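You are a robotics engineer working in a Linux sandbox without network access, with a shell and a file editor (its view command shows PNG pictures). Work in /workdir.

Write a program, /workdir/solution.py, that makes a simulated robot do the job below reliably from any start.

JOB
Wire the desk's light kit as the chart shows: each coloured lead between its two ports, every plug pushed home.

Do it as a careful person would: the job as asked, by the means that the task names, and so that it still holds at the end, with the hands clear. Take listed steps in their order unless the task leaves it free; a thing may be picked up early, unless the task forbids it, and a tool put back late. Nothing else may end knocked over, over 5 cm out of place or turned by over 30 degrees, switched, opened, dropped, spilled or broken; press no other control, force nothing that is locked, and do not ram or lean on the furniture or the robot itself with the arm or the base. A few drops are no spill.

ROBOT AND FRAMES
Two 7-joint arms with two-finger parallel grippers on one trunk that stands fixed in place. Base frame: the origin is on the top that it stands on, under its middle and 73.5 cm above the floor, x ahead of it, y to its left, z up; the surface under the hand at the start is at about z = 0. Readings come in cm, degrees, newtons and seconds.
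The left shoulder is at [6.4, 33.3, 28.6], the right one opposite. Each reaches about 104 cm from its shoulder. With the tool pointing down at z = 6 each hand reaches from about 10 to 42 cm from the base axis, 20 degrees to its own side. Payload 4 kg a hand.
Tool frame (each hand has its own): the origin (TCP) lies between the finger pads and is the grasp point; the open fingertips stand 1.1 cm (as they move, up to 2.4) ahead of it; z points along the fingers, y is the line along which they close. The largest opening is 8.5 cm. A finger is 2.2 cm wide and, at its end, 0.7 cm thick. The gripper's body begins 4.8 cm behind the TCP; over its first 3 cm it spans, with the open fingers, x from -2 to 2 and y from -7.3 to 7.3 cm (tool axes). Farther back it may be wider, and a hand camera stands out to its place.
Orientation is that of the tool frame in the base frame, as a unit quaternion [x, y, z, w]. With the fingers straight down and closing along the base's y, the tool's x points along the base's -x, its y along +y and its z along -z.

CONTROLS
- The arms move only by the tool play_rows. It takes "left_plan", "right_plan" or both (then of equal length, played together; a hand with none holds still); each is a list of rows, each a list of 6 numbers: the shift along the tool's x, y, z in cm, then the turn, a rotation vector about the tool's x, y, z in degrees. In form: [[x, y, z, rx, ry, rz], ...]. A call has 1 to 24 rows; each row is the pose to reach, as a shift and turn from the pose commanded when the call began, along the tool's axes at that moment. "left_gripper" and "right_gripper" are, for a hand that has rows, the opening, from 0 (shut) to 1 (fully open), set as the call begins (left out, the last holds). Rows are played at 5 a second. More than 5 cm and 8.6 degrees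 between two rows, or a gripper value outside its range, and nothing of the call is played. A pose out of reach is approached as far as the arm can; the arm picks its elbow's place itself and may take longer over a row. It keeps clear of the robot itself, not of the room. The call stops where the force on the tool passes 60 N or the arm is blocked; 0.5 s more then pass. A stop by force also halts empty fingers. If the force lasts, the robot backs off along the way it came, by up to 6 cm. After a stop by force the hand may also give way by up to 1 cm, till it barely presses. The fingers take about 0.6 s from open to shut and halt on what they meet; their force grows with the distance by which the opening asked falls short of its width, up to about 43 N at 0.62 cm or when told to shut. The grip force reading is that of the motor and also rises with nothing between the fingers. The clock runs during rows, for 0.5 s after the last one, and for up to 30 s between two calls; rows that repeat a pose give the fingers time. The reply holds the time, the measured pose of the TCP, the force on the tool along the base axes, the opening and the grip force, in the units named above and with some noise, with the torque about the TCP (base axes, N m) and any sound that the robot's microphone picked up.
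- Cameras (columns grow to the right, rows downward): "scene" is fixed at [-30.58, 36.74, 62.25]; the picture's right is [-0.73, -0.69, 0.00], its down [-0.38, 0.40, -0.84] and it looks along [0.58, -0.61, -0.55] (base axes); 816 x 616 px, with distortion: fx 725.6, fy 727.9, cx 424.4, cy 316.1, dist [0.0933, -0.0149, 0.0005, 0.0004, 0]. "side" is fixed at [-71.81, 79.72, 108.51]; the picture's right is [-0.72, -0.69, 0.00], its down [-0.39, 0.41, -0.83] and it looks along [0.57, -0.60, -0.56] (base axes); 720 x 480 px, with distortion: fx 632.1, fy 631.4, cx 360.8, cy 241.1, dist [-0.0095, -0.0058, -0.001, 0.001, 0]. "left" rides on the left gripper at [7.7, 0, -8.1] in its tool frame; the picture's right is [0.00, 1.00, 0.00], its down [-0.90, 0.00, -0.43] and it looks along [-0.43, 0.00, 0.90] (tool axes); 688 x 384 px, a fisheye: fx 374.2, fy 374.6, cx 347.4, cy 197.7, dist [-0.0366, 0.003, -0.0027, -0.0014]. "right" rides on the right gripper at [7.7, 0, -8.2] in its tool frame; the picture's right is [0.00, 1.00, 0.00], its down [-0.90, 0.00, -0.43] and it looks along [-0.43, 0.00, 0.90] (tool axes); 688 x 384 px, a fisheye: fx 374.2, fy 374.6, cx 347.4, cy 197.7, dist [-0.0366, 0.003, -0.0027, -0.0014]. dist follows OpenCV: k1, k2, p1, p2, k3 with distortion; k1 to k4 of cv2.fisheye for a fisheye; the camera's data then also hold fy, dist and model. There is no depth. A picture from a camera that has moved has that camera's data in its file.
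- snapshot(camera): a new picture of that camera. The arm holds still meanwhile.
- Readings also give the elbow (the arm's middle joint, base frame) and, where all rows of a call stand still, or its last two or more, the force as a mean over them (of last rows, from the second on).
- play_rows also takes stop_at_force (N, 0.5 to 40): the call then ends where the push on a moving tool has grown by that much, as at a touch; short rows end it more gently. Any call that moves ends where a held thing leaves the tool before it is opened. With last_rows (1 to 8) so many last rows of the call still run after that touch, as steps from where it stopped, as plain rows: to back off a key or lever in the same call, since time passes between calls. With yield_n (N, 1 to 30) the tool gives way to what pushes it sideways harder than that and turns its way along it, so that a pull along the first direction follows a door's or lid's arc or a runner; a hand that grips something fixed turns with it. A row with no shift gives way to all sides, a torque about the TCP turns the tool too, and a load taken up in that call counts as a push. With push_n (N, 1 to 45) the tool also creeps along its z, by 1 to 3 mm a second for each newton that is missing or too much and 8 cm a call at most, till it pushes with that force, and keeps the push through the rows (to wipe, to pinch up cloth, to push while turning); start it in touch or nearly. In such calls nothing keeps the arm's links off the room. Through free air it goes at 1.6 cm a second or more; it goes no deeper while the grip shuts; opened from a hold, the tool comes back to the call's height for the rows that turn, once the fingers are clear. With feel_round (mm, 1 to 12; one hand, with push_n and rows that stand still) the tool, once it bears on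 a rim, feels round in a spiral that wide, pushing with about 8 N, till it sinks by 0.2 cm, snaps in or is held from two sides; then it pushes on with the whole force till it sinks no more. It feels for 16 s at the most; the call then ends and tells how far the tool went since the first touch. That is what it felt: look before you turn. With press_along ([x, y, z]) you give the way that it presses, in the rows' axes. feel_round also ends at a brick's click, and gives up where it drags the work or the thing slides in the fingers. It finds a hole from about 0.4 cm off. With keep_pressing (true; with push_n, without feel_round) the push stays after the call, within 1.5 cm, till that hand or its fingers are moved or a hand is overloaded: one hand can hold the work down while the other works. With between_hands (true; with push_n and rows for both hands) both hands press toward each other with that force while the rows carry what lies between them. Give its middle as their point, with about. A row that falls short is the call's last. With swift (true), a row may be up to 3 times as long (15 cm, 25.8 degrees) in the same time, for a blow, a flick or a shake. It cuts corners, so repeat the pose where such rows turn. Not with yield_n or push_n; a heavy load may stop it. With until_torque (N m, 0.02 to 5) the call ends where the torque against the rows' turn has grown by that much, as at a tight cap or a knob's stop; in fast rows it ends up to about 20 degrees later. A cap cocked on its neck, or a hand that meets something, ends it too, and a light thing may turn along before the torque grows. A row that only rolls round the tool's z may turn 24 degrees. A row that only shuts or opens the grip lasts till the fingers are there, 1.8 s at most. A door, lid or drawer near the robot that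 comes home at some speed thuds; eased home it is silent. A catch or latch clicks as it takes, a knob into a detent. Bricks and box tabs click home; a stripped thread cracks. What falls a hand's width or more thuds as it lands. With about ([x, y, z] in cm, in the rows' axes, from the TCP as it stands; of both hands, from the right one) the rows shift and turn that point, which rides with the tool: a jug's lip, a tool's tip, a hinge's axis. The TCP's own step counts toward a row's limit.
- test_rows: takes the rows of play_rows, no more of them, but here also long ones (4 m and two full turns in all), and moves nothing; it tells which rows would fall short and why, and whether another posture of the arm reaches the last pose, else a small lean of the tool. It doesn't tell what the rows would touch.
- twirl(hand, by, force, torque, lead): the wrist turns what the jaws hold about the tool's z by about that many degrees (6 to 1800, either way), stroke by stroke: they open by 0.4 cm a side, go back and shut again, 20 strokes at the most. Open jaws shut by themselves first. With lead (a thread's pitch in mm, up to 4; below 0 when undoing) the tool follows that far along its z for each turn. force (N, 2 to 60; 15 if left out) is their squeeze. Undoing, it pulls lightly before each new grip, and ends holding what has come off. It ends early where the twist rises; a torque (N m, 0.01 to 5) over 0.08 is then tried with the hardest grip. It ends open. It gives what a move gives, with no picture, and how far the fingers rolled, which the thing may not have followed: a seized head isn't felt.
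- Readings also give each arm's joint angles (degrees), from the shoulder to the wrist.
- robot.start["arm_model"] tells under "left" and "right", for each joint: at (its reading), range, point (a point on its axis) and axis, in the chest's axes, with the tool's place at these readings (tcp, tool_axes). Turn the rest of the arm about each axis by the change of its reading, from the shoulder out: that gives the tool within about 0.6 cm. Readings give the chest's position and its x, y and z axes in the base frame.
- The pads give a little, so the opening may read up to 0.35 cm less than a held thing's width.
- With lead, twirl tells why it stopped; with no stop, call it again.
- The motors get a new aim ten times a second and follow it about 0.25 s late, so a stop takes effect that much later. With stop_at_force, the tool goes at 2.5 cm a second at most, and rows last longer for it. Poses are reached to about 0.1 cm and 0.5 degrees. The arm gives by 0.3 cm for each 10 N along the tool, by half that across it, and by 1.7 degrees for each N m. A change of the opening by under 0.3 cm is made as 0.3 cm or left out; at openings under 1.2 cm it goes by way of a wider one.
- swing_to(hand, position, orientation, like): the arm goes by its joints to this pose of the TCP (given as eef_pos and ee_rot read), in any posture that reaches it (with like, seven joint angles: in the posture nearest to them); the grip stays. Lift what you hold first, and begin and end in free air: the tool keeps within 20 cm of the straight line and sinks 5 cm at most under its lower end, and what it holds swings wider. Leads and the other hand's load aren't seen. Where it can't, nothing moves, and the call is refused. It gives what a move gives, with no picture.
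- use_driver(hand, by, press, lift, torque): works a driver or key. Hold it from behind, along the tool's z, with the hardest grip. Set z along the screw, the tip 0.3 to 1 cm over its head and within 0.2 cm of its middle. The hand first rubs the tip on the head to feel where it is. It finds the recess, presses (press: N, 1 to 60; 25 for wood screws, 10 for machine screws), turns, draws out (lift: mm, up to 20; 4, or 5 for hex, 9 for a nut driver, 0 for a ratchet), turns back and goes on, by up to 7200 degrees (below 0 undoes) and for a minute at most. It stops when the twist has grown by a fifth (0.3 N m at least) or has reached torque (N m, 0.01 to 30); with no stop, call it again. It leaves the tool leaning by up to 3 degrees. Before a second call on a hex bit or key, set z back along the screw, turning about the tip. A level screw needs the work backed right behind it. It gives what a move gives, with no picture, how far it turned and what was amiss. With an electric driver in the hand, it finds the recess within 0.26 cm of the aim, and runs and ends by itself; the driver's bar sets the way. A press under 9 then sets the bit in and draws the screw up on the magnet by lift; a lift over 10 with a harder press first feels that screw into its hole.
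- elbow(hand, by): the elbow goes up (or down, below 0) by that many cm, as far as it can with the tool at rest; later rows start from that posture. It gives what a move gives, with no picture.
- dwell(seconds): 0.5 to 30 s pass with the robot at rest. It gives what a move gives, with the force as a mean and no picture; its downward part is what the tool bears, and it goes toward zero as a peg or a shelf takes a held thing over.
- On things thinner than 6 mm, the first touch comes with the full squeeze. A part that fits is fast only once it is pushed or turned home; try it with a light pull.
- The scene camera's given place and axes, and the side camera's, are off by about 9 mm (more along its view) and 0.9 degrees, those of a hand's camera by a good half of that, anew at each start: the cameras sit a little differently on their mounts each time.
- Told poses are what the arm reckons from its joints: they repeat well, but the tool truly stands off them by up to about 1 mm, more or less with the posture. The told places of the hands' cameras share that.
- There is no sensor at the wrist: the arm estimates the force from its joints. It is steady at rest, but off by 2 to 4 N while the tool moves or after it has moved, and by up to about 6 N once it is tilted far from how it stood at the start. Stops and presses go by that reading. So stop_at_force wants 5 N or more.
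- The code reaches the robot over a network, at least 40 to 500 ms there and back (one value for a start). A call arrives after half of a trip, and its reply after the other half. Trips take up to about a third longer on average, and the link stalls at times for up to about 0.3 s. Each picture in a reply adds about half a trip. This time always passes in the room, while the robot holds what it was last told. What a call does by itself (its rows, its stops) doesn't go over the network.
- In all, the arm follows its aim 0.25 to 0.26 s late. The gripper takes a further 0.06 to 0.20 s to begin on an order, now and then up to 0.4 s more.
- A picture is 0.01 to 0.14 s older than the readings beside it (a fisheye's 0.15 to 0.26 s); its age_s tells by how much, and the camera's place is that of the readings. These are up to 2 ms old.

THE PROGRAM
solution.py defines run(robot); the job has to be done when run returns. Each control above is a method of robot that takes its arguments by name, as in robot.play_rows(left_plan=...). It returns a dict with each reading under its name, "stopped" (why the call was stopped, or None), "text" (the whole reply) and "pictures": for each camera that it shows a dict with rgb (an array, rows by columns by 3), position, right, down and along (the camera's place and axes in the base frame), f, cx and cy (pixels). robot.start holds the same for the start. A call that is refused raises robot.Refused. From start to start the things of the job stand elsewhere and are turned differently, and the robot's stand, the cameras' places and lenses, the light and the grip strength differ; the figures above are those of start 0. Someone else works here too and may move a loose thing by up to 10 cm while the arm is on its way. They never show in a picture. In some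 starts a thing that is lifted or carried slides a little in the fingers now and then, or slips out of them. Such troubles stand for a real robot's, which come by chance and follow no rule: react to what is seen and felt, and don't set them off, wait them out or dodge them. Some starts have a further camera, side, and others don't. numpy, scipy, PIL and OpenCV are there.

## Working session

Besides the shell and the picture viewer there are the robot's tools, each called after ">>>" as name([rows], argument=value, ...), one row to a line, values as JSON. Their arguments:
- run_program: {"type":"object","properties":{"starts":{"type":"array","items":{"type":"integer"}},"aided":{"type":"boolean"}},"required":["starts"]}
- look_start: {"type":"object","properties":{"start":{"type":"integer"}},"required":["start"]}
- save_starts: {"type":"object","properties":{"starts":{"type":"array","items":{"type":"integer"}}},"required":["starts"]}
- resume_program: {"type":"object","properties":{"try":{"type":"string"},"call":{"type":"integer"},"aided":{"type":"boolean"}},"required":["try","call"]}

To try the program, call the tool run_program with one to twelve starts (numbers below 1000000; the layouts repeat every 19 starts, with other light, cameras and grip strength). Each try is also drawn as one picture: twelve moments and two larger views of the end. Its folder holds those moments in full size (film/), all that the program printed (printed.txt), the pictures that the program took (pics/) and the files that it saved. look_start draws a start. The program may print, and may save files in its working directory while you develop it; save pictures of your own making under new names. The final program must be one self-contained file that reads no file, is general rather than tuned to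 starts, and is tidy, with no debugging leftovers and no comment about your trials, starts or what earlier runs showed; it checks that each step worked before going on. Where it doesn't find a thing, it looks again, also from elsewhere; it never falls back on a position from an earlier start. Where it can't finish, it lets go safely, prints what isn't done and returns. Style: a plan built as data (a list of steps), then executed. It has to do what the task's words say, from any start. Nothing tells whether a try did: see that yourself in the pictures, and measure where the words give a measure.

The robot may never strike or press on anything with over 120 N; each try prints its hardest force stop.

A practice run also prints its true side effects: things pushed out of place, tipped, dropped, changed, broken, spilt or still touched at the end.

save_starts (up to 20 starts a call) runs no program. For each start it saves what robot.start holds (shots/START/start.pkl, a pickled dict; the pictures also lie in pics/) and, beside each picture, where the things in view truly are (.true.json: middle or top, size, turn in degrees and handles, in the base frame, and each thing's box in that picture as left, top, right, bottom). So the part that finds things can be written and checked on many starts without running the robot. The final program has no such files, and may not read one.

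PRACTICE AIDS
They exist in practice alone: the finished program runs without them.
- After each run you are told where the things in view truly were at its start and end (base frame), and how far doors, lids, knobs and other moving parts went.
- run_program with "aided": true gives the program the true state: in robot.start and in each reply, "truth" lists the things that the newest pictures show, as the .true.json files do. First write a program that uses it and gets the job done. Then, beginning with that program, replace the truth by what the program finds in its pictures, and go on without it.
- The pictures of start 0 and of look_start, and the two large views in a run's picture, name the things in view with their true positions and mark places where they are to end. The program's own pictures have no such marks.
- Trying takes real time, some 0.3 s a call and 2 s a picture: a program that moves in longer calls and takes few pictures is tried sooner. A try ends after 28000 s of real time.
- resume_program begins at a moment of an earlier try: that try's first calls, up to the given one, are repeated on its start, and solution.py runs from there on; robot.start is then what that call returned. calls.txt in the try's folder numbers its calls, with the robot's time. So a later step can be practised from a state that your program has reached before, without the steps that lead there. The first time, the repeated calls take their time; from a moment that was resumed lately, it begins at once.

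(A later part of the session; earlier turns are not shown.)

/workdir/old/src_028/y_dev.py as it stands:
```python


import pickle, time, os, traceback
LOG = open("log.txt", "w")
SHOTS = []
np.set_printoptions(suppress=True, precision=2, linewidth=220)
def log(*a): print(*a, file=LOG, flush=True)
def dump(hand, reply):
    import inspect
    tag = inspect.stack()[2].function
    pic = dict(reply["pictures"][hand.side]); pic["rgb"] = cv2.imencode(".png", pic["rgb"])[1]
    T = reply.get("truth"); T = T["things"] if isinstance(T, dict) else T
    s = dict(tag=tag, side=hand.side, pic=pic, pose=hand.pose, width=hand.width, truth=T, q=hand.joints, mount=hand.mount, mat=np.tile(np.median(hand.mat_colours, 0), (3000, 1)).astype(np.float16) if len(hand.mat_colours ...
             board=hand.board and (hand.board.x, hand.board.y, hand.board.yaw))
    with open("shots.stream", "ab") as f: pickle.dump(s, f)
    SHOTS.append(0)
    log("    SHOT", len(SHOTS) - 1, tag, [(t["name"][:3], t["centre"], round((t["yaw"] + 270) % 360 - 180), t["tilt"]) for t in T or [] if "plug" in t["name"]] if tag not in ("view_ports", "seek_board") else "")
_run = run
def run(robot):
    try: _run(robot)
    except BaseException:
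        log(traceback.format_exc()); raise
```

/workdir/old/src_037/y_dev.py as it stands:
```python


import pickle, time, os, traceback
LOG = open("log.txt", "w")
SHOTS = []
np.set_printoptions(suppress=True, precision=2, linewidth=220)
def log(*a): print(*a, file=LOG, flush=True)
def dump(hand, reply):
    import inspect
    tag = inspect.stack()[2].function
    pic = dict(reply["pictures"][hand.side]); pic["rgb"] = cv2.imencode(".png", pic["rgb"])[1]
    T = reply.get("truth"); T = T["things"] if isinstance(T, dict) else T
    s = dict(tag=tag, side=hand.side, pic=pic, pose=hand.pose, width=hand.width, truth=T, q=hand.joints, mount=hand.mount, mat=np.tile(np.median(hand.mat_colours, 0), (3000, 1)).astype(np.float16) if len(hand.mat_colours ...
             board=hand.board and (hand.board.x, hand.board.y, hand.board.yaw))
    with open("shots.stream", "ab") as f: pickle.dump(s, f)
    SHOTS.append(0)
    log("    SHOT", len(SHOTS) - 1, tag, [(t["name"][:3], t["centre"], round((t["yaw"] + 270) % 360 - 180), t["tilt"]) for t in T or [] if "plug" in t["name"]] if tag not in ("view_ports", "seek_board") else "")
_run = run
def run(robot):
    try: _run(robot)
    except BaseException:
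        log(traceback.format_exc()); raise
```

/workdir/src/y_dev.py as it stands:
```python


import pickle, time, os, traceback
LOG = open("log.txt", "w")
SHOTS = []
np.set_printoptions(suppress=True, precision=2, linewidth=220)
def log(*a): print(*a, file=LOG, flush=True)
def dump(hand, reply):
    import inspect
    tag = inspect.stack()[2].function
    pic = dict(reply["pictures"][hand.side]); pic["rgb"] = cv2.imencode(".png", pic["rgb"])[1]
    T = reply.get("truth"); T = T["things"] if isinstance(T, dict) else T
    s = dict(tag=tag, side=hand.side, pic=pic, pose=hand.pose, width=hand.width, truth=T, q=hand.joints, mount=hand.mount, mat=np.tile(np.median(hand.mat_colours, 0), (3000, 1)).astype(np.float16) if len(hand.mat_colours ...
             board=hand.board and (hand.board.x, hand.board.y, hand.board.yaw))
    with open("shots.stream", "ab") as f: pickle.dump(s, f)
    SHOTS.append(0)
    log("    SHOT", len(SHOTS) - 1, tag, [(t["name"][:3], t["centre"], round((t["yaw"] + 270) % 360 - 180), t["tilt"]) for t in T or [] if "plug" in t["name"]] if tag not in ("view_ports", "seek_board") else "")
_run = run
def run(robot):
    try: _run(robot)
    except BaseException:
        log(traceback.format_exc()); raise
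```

>>> run_program(starts=[627,646,665,611,613,615,617,619,621,625,628,639])

```text
start 627: the program ran to its end; ended at 636 s after 323 calls; force stops 0; side effects: none; picture: runs/042_start627/film.png
truly, at the start (base frame, cm): black lead middle [15.4, -0.6, 0.3]; black plug middle [17.2, 11.8, 0.6], turned -13.0 degrees; black plug middle [19.2, -12.5, 0.6], turned -158.0 degrees; red lead middle [21.1, 1.2, 0.3]; red plug middle [23.9, 13.4, 0.7], turned -17.0 degrees; red plug middle [23.9, -11.0, 0.7], turned -163.0 degrees; yellow lead middle [18.2, -31.8, 0.3]; yellow plug middle [19.9, -19.5, 0.7], turned -12.0 degrees; yellow plug middle [22.0, -43.8, 0.7], turned -158.0 degrees; blue lead middle [26.5, -16.4, 0.3]; blue plug middle [29.9, -4.3, 0.7], turned -20.0 degrees; blue plug middle [28.6, -28.7, 0.7], turned -166.0 degrees; amber bulb middle [41.5, -56.3, 4.7], turned -90.0 degrees; white bulb middle [33.5, -56.3, 4.7], turned -90.0 degrees; amber bulb middle [25.5, -56.3, 4.7], turned -90.0 degrees; end cap middle [42.5, -62.8, 1.4], turned -90.0 degrees
truly, at the end (base frame, cm): black lead middle [23.9, 6.6, 3.0]; black plug middle [31.0, 11.0, 3.7], turned -90.0 degrees; black plug middle [31.0, 2.2, 3.7], turned -90.0 degrees; red lead middle [23.9, -7.6, 3.0]; red plug middle [31.0, -3.8, 3.7], turned -90.0 degrees; red plug middle [31.0, -11.5, 3.7], turned -90.0 degrees; yellow lead middle [24.1, -21.5, 3.2]; yellow plug middle [31.0, -16.0, 3.7], turned -90.0 degrees; yellow plug middle [31.0, -27.0, 3.7], turned -90.0 degrees; blue lead middle [24.4, -27.0, 3.1]; blue plug middle [31.0, -20.5, 3.7], turned -90.0 degrees; blue plug middle [31.0, -33.1, 3.7], turned -90.0 degrees; amber bulb middle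 [25.5, -56.3, 4.7], turned -90.0 degrees; white bulb middle [33.5, -56.3, 4.7], turned -90.0 degrees; white bulb middle [17.5, -56.3, 4.7], turned -90.0 degrees; amber bulb middle [41.5, -56.3, 4.7], turned -90.0 degrees
All four leads are wired as the chart shows, with every plug home.

start 646: the program ran to its end; ended at 564 s after 296 calls; force stops 0; side effects: none; picture: runs/042_start646/film.png
truly, at the start (base frame, cm): black lead middle [15.4, -0.6, 0.3]; black plug middle [17.2, 11.8, 0.6], turned -13.0 degrees; black plug middle [19.2, -12.5, 0.6], turned -158.0 degrees; red lead middle [21.1, 1.2, 0.3]; red plug middle [23.9, 13.4, 0.7], turned -17.0 degrees; red plug middle [23.9, -11.0, 0.7], turned -163.0 degrees; yellow lead middle [18.2, -31.8, 0.3]; yellow plug middle [19.9, -19.5, 0.7], turned -12.0 degrees; yellow plug middle [22.0, -43.8, 0.7], turned -158.0 degrees; blue lead middle [26.5, -16.4, 0.3]; blue plug middle [29.9, -4.3, 0.7], turned -20.0 degrees; blue plug middle [28.6, -28.7, 0.7], turned -166.0 degrees; amber bulb middle [41.5, -56.3, 4.7], turned -90.0 degrees; white bulb middle [33.5, -56.3, 4.7], turned -90.0 degrees; end cap middle [42.5, -62.8, 1.4], turned -90.0 degrees; amber bulb middle [25.5, -56.3, 4.7], turned -90.0 degrees
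truly, at the end (base frame, cm): black lead middle [23.9, 6.6, 3.0]; black plug middle [31.0, 11.0, 3.7], turned -90.0 degrees; black plug middle [31.0, 2.2, 3.7], turned -90.0 degrees; red lead middle [23.9, -7.6, 3.0]; red plug middle [31.0, -3.8, 3.7], turned -90.0 degrees; red plug middle [31.0, -11.5, 3.7], turned -90.0 degrees; yellow lead middle [24.1, -21.5, 3.1]; yellow plug middle [31.0, -16.0, 3.7], turned -90.0 degrees; yellow plug middle [31.0, -27.0, 3.7], turned -90.0 degrees; blue lead middle [24.4, -26.8, 2.9]; blue plug middle [31.0, -20.5, 3.8], turned -89.0 degrees; blue plug middle [31.0, -33.1, 3.7], turned -90.0 degrees; amber bulb middle [25.5, -56.3, 4.7], turned -90.0 degrees; white bulb middle [33.5, -56.3, 4.7], turned -90.0 degrees; white bulb middle [17.5, -56.3, 4.7], turned -90.0 degrees; amber bulb middle [41.5, -56.3, 4.7], turned -90.0 degrees
All four leads are wired as the chart shows, with every plug home.

start 665: the program ran to its end; ended at 614 s after 296 calls; force stops 0; side effects: none; picture: runs/042_start665/film.png
truly, at the start (base frame, cm): black lead middle [15.4, -0.6, 0.3]; black plug middle [17.2, 11.8, 0.6], turned -13.0 degrees; black plug middle [19.2, -12.5, 0.6], turned -158.0 degrees; red lead middle [21.1, 1.2, 0.3]; red plug middle [23.9, 13.4, 0.7], turned -17.0 degrees; red plug middle [23.9, -11.0, 0.7], turned -163.0 degrees; yellow lead middle [18.2, -31.8, 0.3]; yellow plug middle [20.0, -19.5, 0.7], turned -12.0 degrees; yellow plug middle [22.0, -43.8, 0.7], turned -158.0 degrees; blue lead middle [26.5, -16.4, 0.3]; blue plug middle [29.9, -4.3, 0.7], turned -20.0 degrees; blue plug middle [28.7, -28.7, 0.7], turned -166.0 degrees; amber bulb middle [41.5, -56.3, 4.7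], turned -90.0 degrees; white bulb middle [33.5, -56.3, 4.7], turned -90.0 degrees; amber bulb middle [25.5, -56.3, 4.7], turned -90.0 degrees; bulb holder middle [29.5, -56.3, 1.3], turned -90.0 degrees
truly, at the end (base frame, cm): black lead middle [23.9, 6.6, 3.0]; black plug middle [31.0, 11.0, 3.7], turned -90.0 degrees; black plug middle [31.0, 2.2, 3.7], turned -90.0 degrees; red lead middle [23.9, -7.6, 3.0]; red plug middle [31.0, -3.8, 3.7], turned -90.0 degrees; red plug middle [31.0, -11.5, 3.7], turned -90.0 degrees; yellow lead middle [24.1, -21.5, 3.0]; yellow plug middle [31.0, -16.0, 3.7], turned -90.0 degrees; yellow plug middle [31.0, -27.0, 3.7], turned -90.0 degrees; blue lead middle [24.4, -26.6, 2.9]; blue plug middle [31.0, -20.5, 3.7], turned -90.0 degrees; blue plug middle [31.0, -33.1, 3.7], turned -90.0 degrees; amber bulb middle [25.5, -56.3, 4.7], turned -90.0 degrees; white bulb middle [33.5, -56.3, 4.7], turned -90.0 degrees; white bulb middle [17.5, -56.3, 4.7], turned -90.0 degrees; amber bulb middle [41.5, -56.3, 4.7], turned -90.0 degrees
All four leads are wired as the chart shows, with every plug home.

start 611: the program ran to its end; ended at 547 s after 283 calls; force stops 0; side effects: none; picture: runs/042_start611/film.png
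truly, at the start (base frame, cm): black lead middle [13.3, -5.2, 0.3]; black plug middle [14.6, 7.2, 0.6], turned -10.0 degrees; black plug middle [17.5, -16.9, 0.6], turned -156.0 degrees; red lead middle [18.7, 8.3, 0.3]; red plug middle [20.1, 20.7, 0.7], turned -11.0 degrees; red plug middle [22.6, -3.5, 0.7], turned -157.0 degrees; yellow lead middle [11.8, -18.1, 0.4]; yellow plug middle [15.9, -6.3, 0.7], turned -24.0 degrees; yellow plug middle [13.3, -30.5, 0.7], turned -169.0 degrees; blue lead middle [26.1, -25.0, 0.3]; blue plug middle [30.1, -13.2, 0.7], turned -23.0 degrees; blue plug middle [27.6, -37.4, 0.7], turned -169.0 degrees; amber bulb middle [41.5, -51.3, 4.7], turned -90.0 degrees; white bulb middle [33.5, -51.3, 4.7], turned -90.0 degrees; end cap middle [42.5, -57.8, 1.4], turned -90.0 degrees; amber bulb middle [25.5, -51.3, 4.7], turned -90.0 degrees
truly, at the end (base frame, cm): black lead middle [23.9, 11.6, 2.9]; black plug middle [31.0, 16.0, 3.6], turned -90.0 degrees; black plug middle [31.0, 7.2, 3.7], turned -90.0 degrees; red lead middle [23.9, -2.6, 2.9]; red plug middle [31.0, 1.2, 3.7], turned -90.0 degrees; red plug middle [31.0, -6.5, 3.7], turned -90.0 degrees; yellow lead middle [24.1, -16.3, 3.1]; yellow plug middle [31.0, -11.0, 3.7], turned -89.0 degrees; yellow plug middle [31.0, -22.0, 3.8], turned -89.0 degrees; blue lead middle [24.4, -21.9, 2.9]; blue plug middle [31.0, -15.5, 3.7], turned -90.0 degrees; blue plug middle [31.0, -28.1, 3.7], turned -90.0 degrees; amber bulb middle [25.5, -51.3, 4.7], turned -90.0 degrees; white bulb middle [33.5, -51.3, 4.7], turned -90.0 degrees; white bulb middle [17.5, -51.3, 4.7], turned -90.0 degrees; amber bulb middle [41.5, -51.3, 4.7], turned -90.0 degrees
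All four leads are wired as the chart shows, with every plug home.

start 613: the program ran to its end; ended at 576 s after 299 calls; force stops 0; side effects: none; picture: runs/042_start613/film.png
truly, at the start (base frame, cm): black lead middle [27.0, 7.1, 0.3]; black plug middle [30.0, 19.1, 0.6], turned -19.0 degrees; black plug middle [29.4, -5.2, 0.6], turned -164.0 degrees; red lead middle [12.8, -0.8, 0.3]; red plug middle [20.2, 9.3, 0.7], turned -41.0 degrees; red plug middle [10.4, -13.0, 0.7], turned 174.0 degrees; yellow lead middle [21.3, -19.4, 0.5]; yellow plug middle [19.2, -7.2, 0.7], turned 4.0 degrees; yellow plug middle [29.1, -29.1, 0.7], turned -135.0 degrees; blue lead middle [19.6, -22.7, 0.3]; blue plug middle [26.9, -12.5, 0.7], turned -38.0 degrees; blue plug middle [17.2, -35.0, 0.7], turned 175.0 degrees; amber bulb middle [41.5, -51.3, 4.7], turned -90.0 degrees; white bulb middle [33.5, -51.3, 4.7], turned -90.0 degrees; end cap middle [42.5, -57.8, 1.4], turned -90.0 degrees; amber bulb middle [25.5, -51.3, 4.7], turned -90.0 degrees
truly, at the end (base frame, cm): black lead middle [23.9, 11.6, 2.9]; black plug middle [31.0, 16.0, 3.7], turned -90.0 degrees; black plug middle [31.0, 7.2, 3.7], turned -90.0 degrees; red lead middle [23.9, -2.6, 3.0]; red plug middle [31.0, 1.2, 3.7], turned -90.0 degrees; red plug middle [31.0, -6.5, 3.7], turned -90.0 degrees; yellow lead middle [24.1, -16.5, 3.1]; yellow plug middle [31.0, -11.0, 3.7], turned -90.0 degrees; yellow plug middle [31.0, -22.0, 3.7], turned -90.0 degrees; blue lead middle [24.4, -21.8, 2.9]; blue plug middle [31.0, -15.5, 3.7], turned -90.0 degrees; blue plug middle [31.0, -28.1, 3.7], turned -90.0 degrees; amber bulb middle [25.5, -51.3, 4.7], turned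 -90.0 degrees; white bulb middle [33.5, -51.3, 4.7], turned -90.0 degrees; white bulb middle [17.5, -51.3, 4.7], turned -90.0 degrees; amber bulb middle [41.5, -51.3, 4.7], turned -90.0 degrees
All four leads are wired as the chart shows, with every plug home.

start 615: the program ran to its end; ended at 587 s after 294 calls; force stops 0; side effects: none; picture: runs/042_start615/film.png
truly, at the start (base frame, cm): black lead middle [26.3, 7.2, 0.3]; black plug middle [29.4, 19.3, 0.6], turned -19.0 degrees; black plug middle [28.8, -5.1, 0.6], turned -164.0 degrees; red lead middle [12.0, 0.0, 0.3]; red plug middle [19.6, 10.0, 0.7], turned -42.0 degrees; red plug middle [9.4, -12.2, 0.7], turned 172.0 degrees; yellow lead middle [14.3, -17.2, 0.3]; yellow plug middle [17.9, -5.2, 0.7], turned -21.0 degrees; yellow plug middle [16.3, -29.5, 0.7], turned -167.0 degrees; blue lead middle [25.2, -25.1, 0.3]; blue plug middle [25.5, -12.6, 0.7], turned -6.0 degrees; blue plug middle [30.2, -36.5, 0.7], turned -152.0 degrees; amber bulb middle [41.5, -51.3, 4.7], turned -90.0 degrees; white bulb middle [33.5, -51.3, 4.7], turned -90.0 degrees; end cap middle [42.5, -57.8, 1.4], turned -90.0 degrees; amber bulb middle [25.5, -51.3, 4.7], turned -90.0 degrees
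truly, at the end (base frame, cm): black lead middle [23.9, 11.7, 3.0]; black plug middle [31.0, 16.0, 3.7], turned -90.0 degrees; black plug middle [31.0, 7.2, 3.7], turned -90.0 degrees; red lead middle [23.9, -2.6, 3.0]; red plug middle [31.0, 1.2, 3.7], turned -90.0 degrees; red plug middle [31.0, -6.5, 3.7], turned -90.0 degrees; yellow lead middle [24.1, -16.5, 3.0]; yellow plug middle [31.0, -11.0, 3.7], turned -90.0 degrees; yellow plug middle [31.0, -22.0, 3.7], turned -90.0 degrees; blue lead middle [24.4, -21.8, 2.8]; blue plug middle [31.0, -15.5, 3.7], turned -90.0 degrees; blue plug middle [31.0, -28.1, 3.7], turned -90.0 degrees; amber bulb middle [25.5, -51.3, 4.7], turned -90.0 degrees; white bulb middle [33.5, -51.3, 4.7], turned -90.0 degrees; white bulb middle [17.5, -51.3, 4.7], turned -90.0 degrees; amber bulb middle [41.5, -51.3, 4.7], turned -90.0 degrees
All four leads are wired as the chart shows, with every plug home.

start 617: the program ran to its end; ended at 575 s after 289 calls; force stops 0; side effects: none; picture: runs/042_start617/film.png
truly, at the start (base frame, cm): black lead middle [26.5, 5.6, 0.3]; black plug middle [28.5, 17.9, 0.6], turned -14.0 degrees; black plug middle [30.0, -6.4, 0.6], turned -159.0 degrees; red lead middle [12.4, -1.4, 0.3]; red plug middle [13.6, 11.0, 0.7], turned -10.0 degrees; red plug middle [16.5, -13.2, 0.7], turned -157.0 degrees; yellow lead middle [12.5, -16.1, 0.4]; yellow plug middle [14.8, -3.9, 0.7], turned -16.0 degrees; yellow plug middle [15.9, -28.1, 0.7], turned -160.0 degrees; blue lead middle [26.0, -25.0, 0.3]; blue plug middle [29.4, -13.0, 0.7], turned -20.0 degrees; blue plug middle [28.1, -37.3, 0.7], turned -166.0 degrees; amber bulb middle [41.5, -51.3, 4.7],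 turned -90.0 degrees; white bulb middle [33.5, -51.3, 4.7], turned -90.0 degrees; amber bulb middle [25.5, -51.3, 4.7], turned -90.0 degrees; bulb holder middle [29.5, -51.3, 1.3], turned -90.0 degrees
truly, at the end (base frame, cm): black lead middle [23.9, 11.6, 3.0]; black plug middle [31.0, 16.0, 3.7], turned -90.0 degrees; black plug middle [31.0, 7.2, 3.7], turned -90.0 degrees; red lead middle [23.9, -2.6, 3.0]; red plug middle [31.0, 1.2, 3.7], turned -90.0 degrees; red plug middle [31.0, -6.5, 3.7], turned -90.0 degrees; yellow lead middle [24.1, -16.5, 3.1]; yellow plug middle [31.0, -11.0, 3.7], turned -90.0 degrees; yellow plug middle [31.0, -22.0, 3.7], turned -90.0 degrees; blue lead middle [24.4, -21.8, 2.9]; blue plug middle [31.0, -15.5, 3.7], turned -90.0 degrees; blue plug middle [31.0, -28.1, 3.7], turned -90.0 degrees; amber bulb middle [25.5, -51.3, 4.7], turned -90.0 degrees; white bulb middle [33.5, -51.3, 4.7], turned -90.0 degrees; white bulb middle [17.5, -51.3, 4.7], turned -90.0 degrees; amber bulb middle [41.5, -51.3, 4.7], turned -90.0 degrees
All four leads are wired as the chart shows, with every plug home.

start 619: the program ran to its end; ended at 702 s after 301 calls; force stops 0; side effects: none; picture: runs/042_start619/film.png
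truly, at the start (base frame, cm): black lead middle [26.9, -3.0, 0.3]; black plug middle [30.6, 9.0, 0.6], turned -21.0 degrees; black plug middle [28.8, -15.3, 0.6], turned -167.0 degrees; red lead middle [17.5, -3.7, 0.3]; red plug middle [19.8, 8.6, 0.7], turned -15.0 degrees; red plug middle [20.7, -15.8, 0.7], turned -161.0 degrees; yellow lead middle [17.2, -35.7, 0.3]; yellow plug middle [21.9, -24.2, 0.7], turned -24.0 degrees; yellow plug middle [17.9, -48.1, 0.7], turned -171.0 degrees; blue lead middle [18.1, -29.3, 0.5]; blue plug middle [13.9, -17.5, 0.7], turned 14.0 degrees; blue plug middle [26.9, -38.3, 0.7], turned -133.0 degrees; amber bulb middle [41.5, -61.3, 4.7], turned -90.0 degrees; white bulb middle [33.5, -61.3, 4.7], turned -90.0 degrees; amber bulb middle [25.5, -61.3, 4.7], turned -90.0 degrees; bulb holder middle [29.5, -61.3, 1.3], turned -90.0 degrees
truly, at the end (base frame, cm): black lead middle [23.9, 1.6, 2.9]; black plug middle [31.0, 6.0, 3.7], turned -90.0 degrees; black plug middle [31.0, -2.8, 3.7], turned -90.0 degrees; red lead middle [23.9, -12.6, 2.9]; red plug middle [31.0, -8.8, 3.7], turned -90.0 degrees; red plug middle [31.0, -16.5, 3.7], turned -90.0 degrees; yellow lead middle [24.1, -26.5, 3.0]; yellow plug middle [31.0, -21.0, 3.7], turned -90.0 degrees; yellow plug middle [31.0, -32.0, 3.7], turned -90.0 degrees; blue lead middle [24.4, -31.9, 2.9]; blue plug middle [31.0, -25.5, 3.7], turned -90.0 degrees; blue plug middle [31.0, -38.1, 3.7], turned -90.0 degrees; amber bulb middle [25.5, -61.3, 4.7], turned -90.0 degrees; white bulb middle [33.5, -61.3, 4.7], turned -90.0 degrees; white bulb middle [17.5, -61.3, 4.7], turned -90.0 degrees; amber bulb middle [41.5, -61.3, 4.7], turned -90.0 degrees
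All four leads are wired as the chart shows, with every plug home.

start 621: the program ran to its end; ended at 521 s after 267 calls; force stops 0; side effects: none; picture: runs/042_start621/film.png
truly, at the start (base frame, cm): black lead middle [15.0, -2.2, 1.0]; black plug middle [17.3, 10.0, 0.6], turned -15.0 degrees; black plug middle [18.0, -14.3, 0.6], turned -161.0 degrees; red lead middle [18.3, 5.2, 0.3]; red plug middle [20.4, 17.7, 0.7], turned -15.0 degrees; red plug middle [21.2, -6.7, 0.7], turned -161.0 degrees; yellow lead middle [14.8, -17.8, 0.3]; yellow plug middle [14.9, -5.3, 0.7], turned -5.0 degrees; yellow plug middle [20.1, -29.2, 0.7], turned -151.0 degrees; blue lead middle [25.4, -22.5, 0.3]; blue plug middle [30.1, -10.9, 0.7], turned -27.0 degrees; blue plug middle [26.2, -35.0, 0.7], turned -172.0 degrees; amber bulb middle [41.5, -51.3, 4.7], turned -90.0 degrees; white bulb middle [33.5, -51.3, 4.7], turned -90.0 degrees; end cap middle [42.5, -57.8, 1.4], turned -90.0 degrees; amber bulb middle [25.5, -51.3, 4.7], turned -90.0 degrees
truly, at the end (base frame, cm): black lead middle [23.9, 11.7, 3.7]; black plug middle [31.0, 16.0, 3.7], turned -90.0 degrees; black plug middle [31.0, 7.2, 3.7], turned -90.0 degrees; red lead middle [24.0, -3.5, 3.0]; red plug middle [31.0, 1.2, 3.7], turned -90.0 degrees; red plug middle [31.0, -6.5, 3.7], turned -90.0 degrees; yellow lead middle [24.1, -16.5, 3.0]; yellow plug middle [31.0, -11.0, 3.7], turned -89.0 degrees; yellow plug middle [31.0, -22.0, 3.7], turned -90.0 degrees; blue lead middle [24.4, -21.8, 2.9]; blue plug middle [31.0, -15.5, 3.7], turned -90.0 degrees; blue plug middle [31.0, -28.1, 3.7], turned -90.0 degrees; amber bulb middle [25.5, -51.3, 4.7], turned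 -90.0 degrees; white bulb middle [33.5, -51.3, 4.7], turned -90.0 degrees; white bulb middle [17.5, -51.3, 4.7], turned -90.0 degrees; amber bulb middle [41.5, -51.3, 4.7], turned -90.0 degrees
All four leads are wired as the chart shows, with every plug home.

start 625: the program ran to its end; ended at 635 s after 335 calls; force stops 0; side effects: none; picture: runs/042_start625/film.png
truly, at the start (base frame, cm): black lead middle [26.3, 5.9, 0.3]; black plug middle [29.4, 18.0, 0.6], turned -16.0 degrees; black plug middle [29.0, -6.1, 0.6], turned -158.0 degrees; red lead middle [23.6, 10.8, 0.5]; red plug middle [22.0, 23.1, 0.7], turned 3.0 degrees; red plug middle [30.6, 0.4, 0.7], turned -142.0 degrees; yellow lead middle [13.1, -16.3, 0.3]; yellow plug middle [17.3, -4.6, 0.7], turned -24.0 degrees; yellow plug middle [14.4, -28.8, 0.7], turned -170.0 degrees; blue lead middle [23.4, -26.8, 0.3]; blue plug middle [26.4, -14.7, 0.7], turned -18.0 degrees; blue plug middle [25.9, -39.1, 0.7], turned -164.0 degrees; amber bulb middle [41.5, -51.3, 4.7], turned -90.0 degrees; white bulb middle [33.5, -51.3, 4.7], turned -90.0 degrees; end cap middle [42.5, -57.8, 1.4], turned -90.0 degrees; amber bulb middle [25.5, -51.3, 4.7], turned -90.0 degrees
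truly, at the end (base frame, cm): black lead middle [23.9, 11.1, 2.7]; black plug middle [31.0, 16.0, 3.7], turned -90.0 degrees; black plug middle [31.0, 7.2, 3.7], turned -90.0 degrees; red lead middle [24.0, -2.2, 2.8]; red plug middle [31.0, 1.2, 3.7], turned -90.0 degrees; red plug middle [31.0, -6.5, 3.7], turned -90.0 degrees; yellow lead middle [24.1, -16.5, 3.1]; yellow plug middle [31.0, -11.0, 3.7], turned -90.0 degrees; yellow plug middle [31.0, -22.0, 3.7], turned -90.0 degrees; blue lead middle [24.4, -21.9, 2.9]; blue plug middle [31.0, -15.5, 3.7], turned -90.0 degrees; blue plug middle [31.0, -28.1, 3.7], turned -90.0 degrees; amber bulb middle [25.5, -51.3, 4.7], turned -90.0 degrees; white bulb middle [33.5, -51.3, 4.7], turned -90.0 degrees; white bulb middle [17.5, -51.3, 4.7], turned -90.0 degrees; amber bulb middle [41.5, -51.3, 4.7], turned -90.0 degrees
All four leads are wired as the chart shows, with every plug home.

start 628: the program ran to its end; ended at 715 s after 359 calls; force stops 0; side effects: none; picture: runs/042_start628/film.png
truly, at the start (base frame, cm): black lead middle [13.1, -7.1, 0.3]; black plug middle [14.0, 5.4, 0.6], turned -9.0 degrees; black plug middle [17.6, -18.7, 0.6], turned -154.0 degrees; red lead middle [15.7, 3.5, 0.3]; red plug middle [19.4, 15.6, 0.7], turned -22.0 degrees; red plug middle [17.2, -8.6, 0.7], turned -168.0 degrees; yellow lead middle [27.4, -17.5, 0.3]; yellow plug middle [30.0, -5.3, 0.7], turned -16.0 degrees; yellow plug middle [30.3, -29.7, 0.7], turned -162.0 degrees; blue lead middle [25.9, -26.1, 0.4]; blue plug middle [28.1, -13.7, 0.7], turned -13.0 degrees; blue plug middle [29.0, -38.2, 0.7], turned -161.0 degrees; amber bulb middle [41.5, -51.3, 4.7], turned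 -90.0 degrees; white bulb middle [33.5, -51.3, 4.7], turned -90.0 degrees; end cap middle [42.5, -57.8, 1.4], turned -90.0 degrees; amber bulb middle [25.5, -51.3, 4.7], turned -90.0 degrees
truly, at the end (base frame, cm): black lead middle [23.9, 11.5, 2.9]; black plug middle [31.0, 16.0, 3.7], turned -90.0 degrees; black plug middle [31.0, 7.2, 3.7], turned -90.0 degrees; red lead middle [24.0, -3.1, 3.0]; red plug middle [31.0, 1.2, 3.7], turned -90.0 degrees; red plug middle [31.0, -6.5, 3.7], turned -90.0 degrees; yellow lead middle [24.1, -16.5, 3.0]; yellow plug middle [31.0, -11.0, 3.7], turned -90.0 degrees; yellow plug middle [31.0, -22.0, 3.7], turned -90.0 degrees; blue lead middle [24.4, -21.6, 2.8]; blue plug middle [31.0, -15.5, 3.7], turned -90.0 degrees; blue plug middle [31.0, -28.1, 3.7], turned -90.0 degrees; amber bulb middle [25.5, -51.3, 4.7], turned -90.0 degrees; white bulb middle [33.5, -51.3, 4.7], turned -90.0 degrees; white bulb middle [17.5, -51.3, 4.7], turned -90.0 degrees; amber bulb middle [41.5, -51.3, 4.7], turned -90.0 degrees
pinch: the fingers did not close on what they were meant to
All four leads are wired as the chart shows, with every plug home.

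start 639: the program ran to its end; ended at 752 s after 340 calls; force stops 0; side effects: none; picture: runs/042_start639/film.png
truly, at the start (base frame, cm): black lead middle [25.0, -13.2, 0.3]; black plug middle [27.8, -1.0, 0.6], turned -17.0 degrees; black plug middle [27.8, -25.4, 0.6], turned -163.0 degrees; red lead middle [18.5, -10.5, 0.3]; red plug middle [23.4, 1.0, 0.7], turned -27.0 degrees; red plug middle [19.1, -23.0, 0.7], turned -173.0 degrees; yellow lead middle [17.6, -45.0, 0.3]; yellow plug middle [19.6, -32.7, 0.7], turned -14.0 degrees; yellow plug middle [21.0, -57.0, 0.7], turned -160.0 degrees; blue lead middle [24.6, -46.1, 0.3]; blue plug middle [29.5, -34.6, 0.7], turned -27.0 degrees; blue plug middle [25.2, -58.5, 0.7], turned -173.0 degrees; amber bulb middle [41.5, -71.3, 4.7], turned -90.0 degrees; white bulb middle [33.5, -71.3, 4.7], turned -90.0 degrees; amber bulb middle [25.5, -71.3, 4.7], turned -90.0 degrees; end cap middle [42.5, -77.8, 1.4], turned -90.0 degrees
truly, at the end (base frame, cm): black lead middle [23.9, -8.4, 3.0]; black plug middle [31.0, -4.0, 3.7], turned -90.0 degrees; black plug middle [31.0, -12.8, 3.7], turned -90.0 degrees; red lead middle [23.9, -22.6, 2.6]; red plug middle [31.0, -18.8, 3.6], turned -90.0 degrees; red plug middle [31.0, -26.5, 3.6], turned -90.0 degrees; yellow lead middle [24.1, -36.5, 3.0]; yellow plug middle [31.0, -31.0, 3.7], turned -90.0 degrees; yellow plug middle [31.0, -42.0, 3.7], turned -90.0 degrees; blue lead middle [24.4, -41.9, 2.8]; blue plug middle [31.0, -35.5, 3.7], turned -90.0 degrees; blue plug middle [31.0, -48.1, 3.7], turned -90.0 degrees; amber bulb middle [25.5, -71.3, 4.7], turned -90.0 degrees; castor holder middle [29.8, 56.7, 1.7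], turned -90.0 degrees; white bulb middle [33.5, -71.3, 4.7], turned -90.0 degrees; white bulb middle [17.5, -71.3, 4.7], turned -90.0 degrees
All four leads are wired as the chart shows, with every plug home.
```

```bash
cd /workdir && ls && cat build.py && python build.py final && python unused.py; wc -l solution.py; grep -nE "log\(|dump\(|pickle|open\(|truth" solution.py; awk 'length>120' solution.py | wc -l
```

```text
ba0.py
build.py
camlib.py
cross.pkl
cross_0.pkl
cross_1.pkl
dev.py
empty_0.pkl
empty_1.pkl
faults.py
faults2.py
faults3.py
first.pkl
held_0.pkl
held_1.pkl
kin.py
lay.py
laydraw.py
lg.sh
log.txt
mo.py
mont.py
mv.py
old
partners.pkl
patchlib.py
pics
pr.py
probe_tail.py
runs
seated.pkl
seated_0.pkl
seated_1.pkl
seated_r.pkl
sh.py
shifts.pkl
shots
shuffle.py
sm.py
solution.py
src
start0
sv.py
t1.py
t10.py
t11.py
t12.py
t13.py
t14.py
t15.py
t16.py
t17.py
t18.py
t19.py
t2.py
t20.py
t21.py
t22.py
t23.py
t24.py
t25.py
t26.py
t27.py
t28.py
t29.py
t3.py
t30.py
t31.py
t32.py
t33.py
t34.py
t35.py
t36.py
t37.py
t38.py
t39.py
t4.py
t40.py
t41.py
t42.py
t43.py
t44.py
t45.py
t46.py
t47.py
t48.py
t49.py
t5.py
t50.py
t51.py
t52.py
t53.py
t54.py
t55.py
t56.py
t57.py
t58.py
t59.py
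t6.py
t60.py
t61.py
t62.py
t63.py
t64.py
t65.py
t66.py
t67.py
t68.py
t69.py
t7.py
t70.py
t71.py
t72.py
t73.py
t74.py
t8.py
t9.py
tidy1.py
tidy2.py
tidy3.py
tiltres_0.pkl
tiltres_1.pkl
unused.py
v
import glob,sys,re
final=len(sys.argv)>1
s=''.join(open(f).read() for f in sorted(glob.glob('/workdir/src/[a-w]_*.py')))
if final:
    s=''.join(l for l in s.splitlines(True) if not re.match(r'\s*(log|dump)\(',l))
else: s+=open('/workdir/src/y_dev.py').read()
compile(s,'solution.py','exec')
open('/workdir/solution.py','w').write(s)
print(len(s.splitlines()),'lines')
1695 lines
def run
1695 solution.py
0
```

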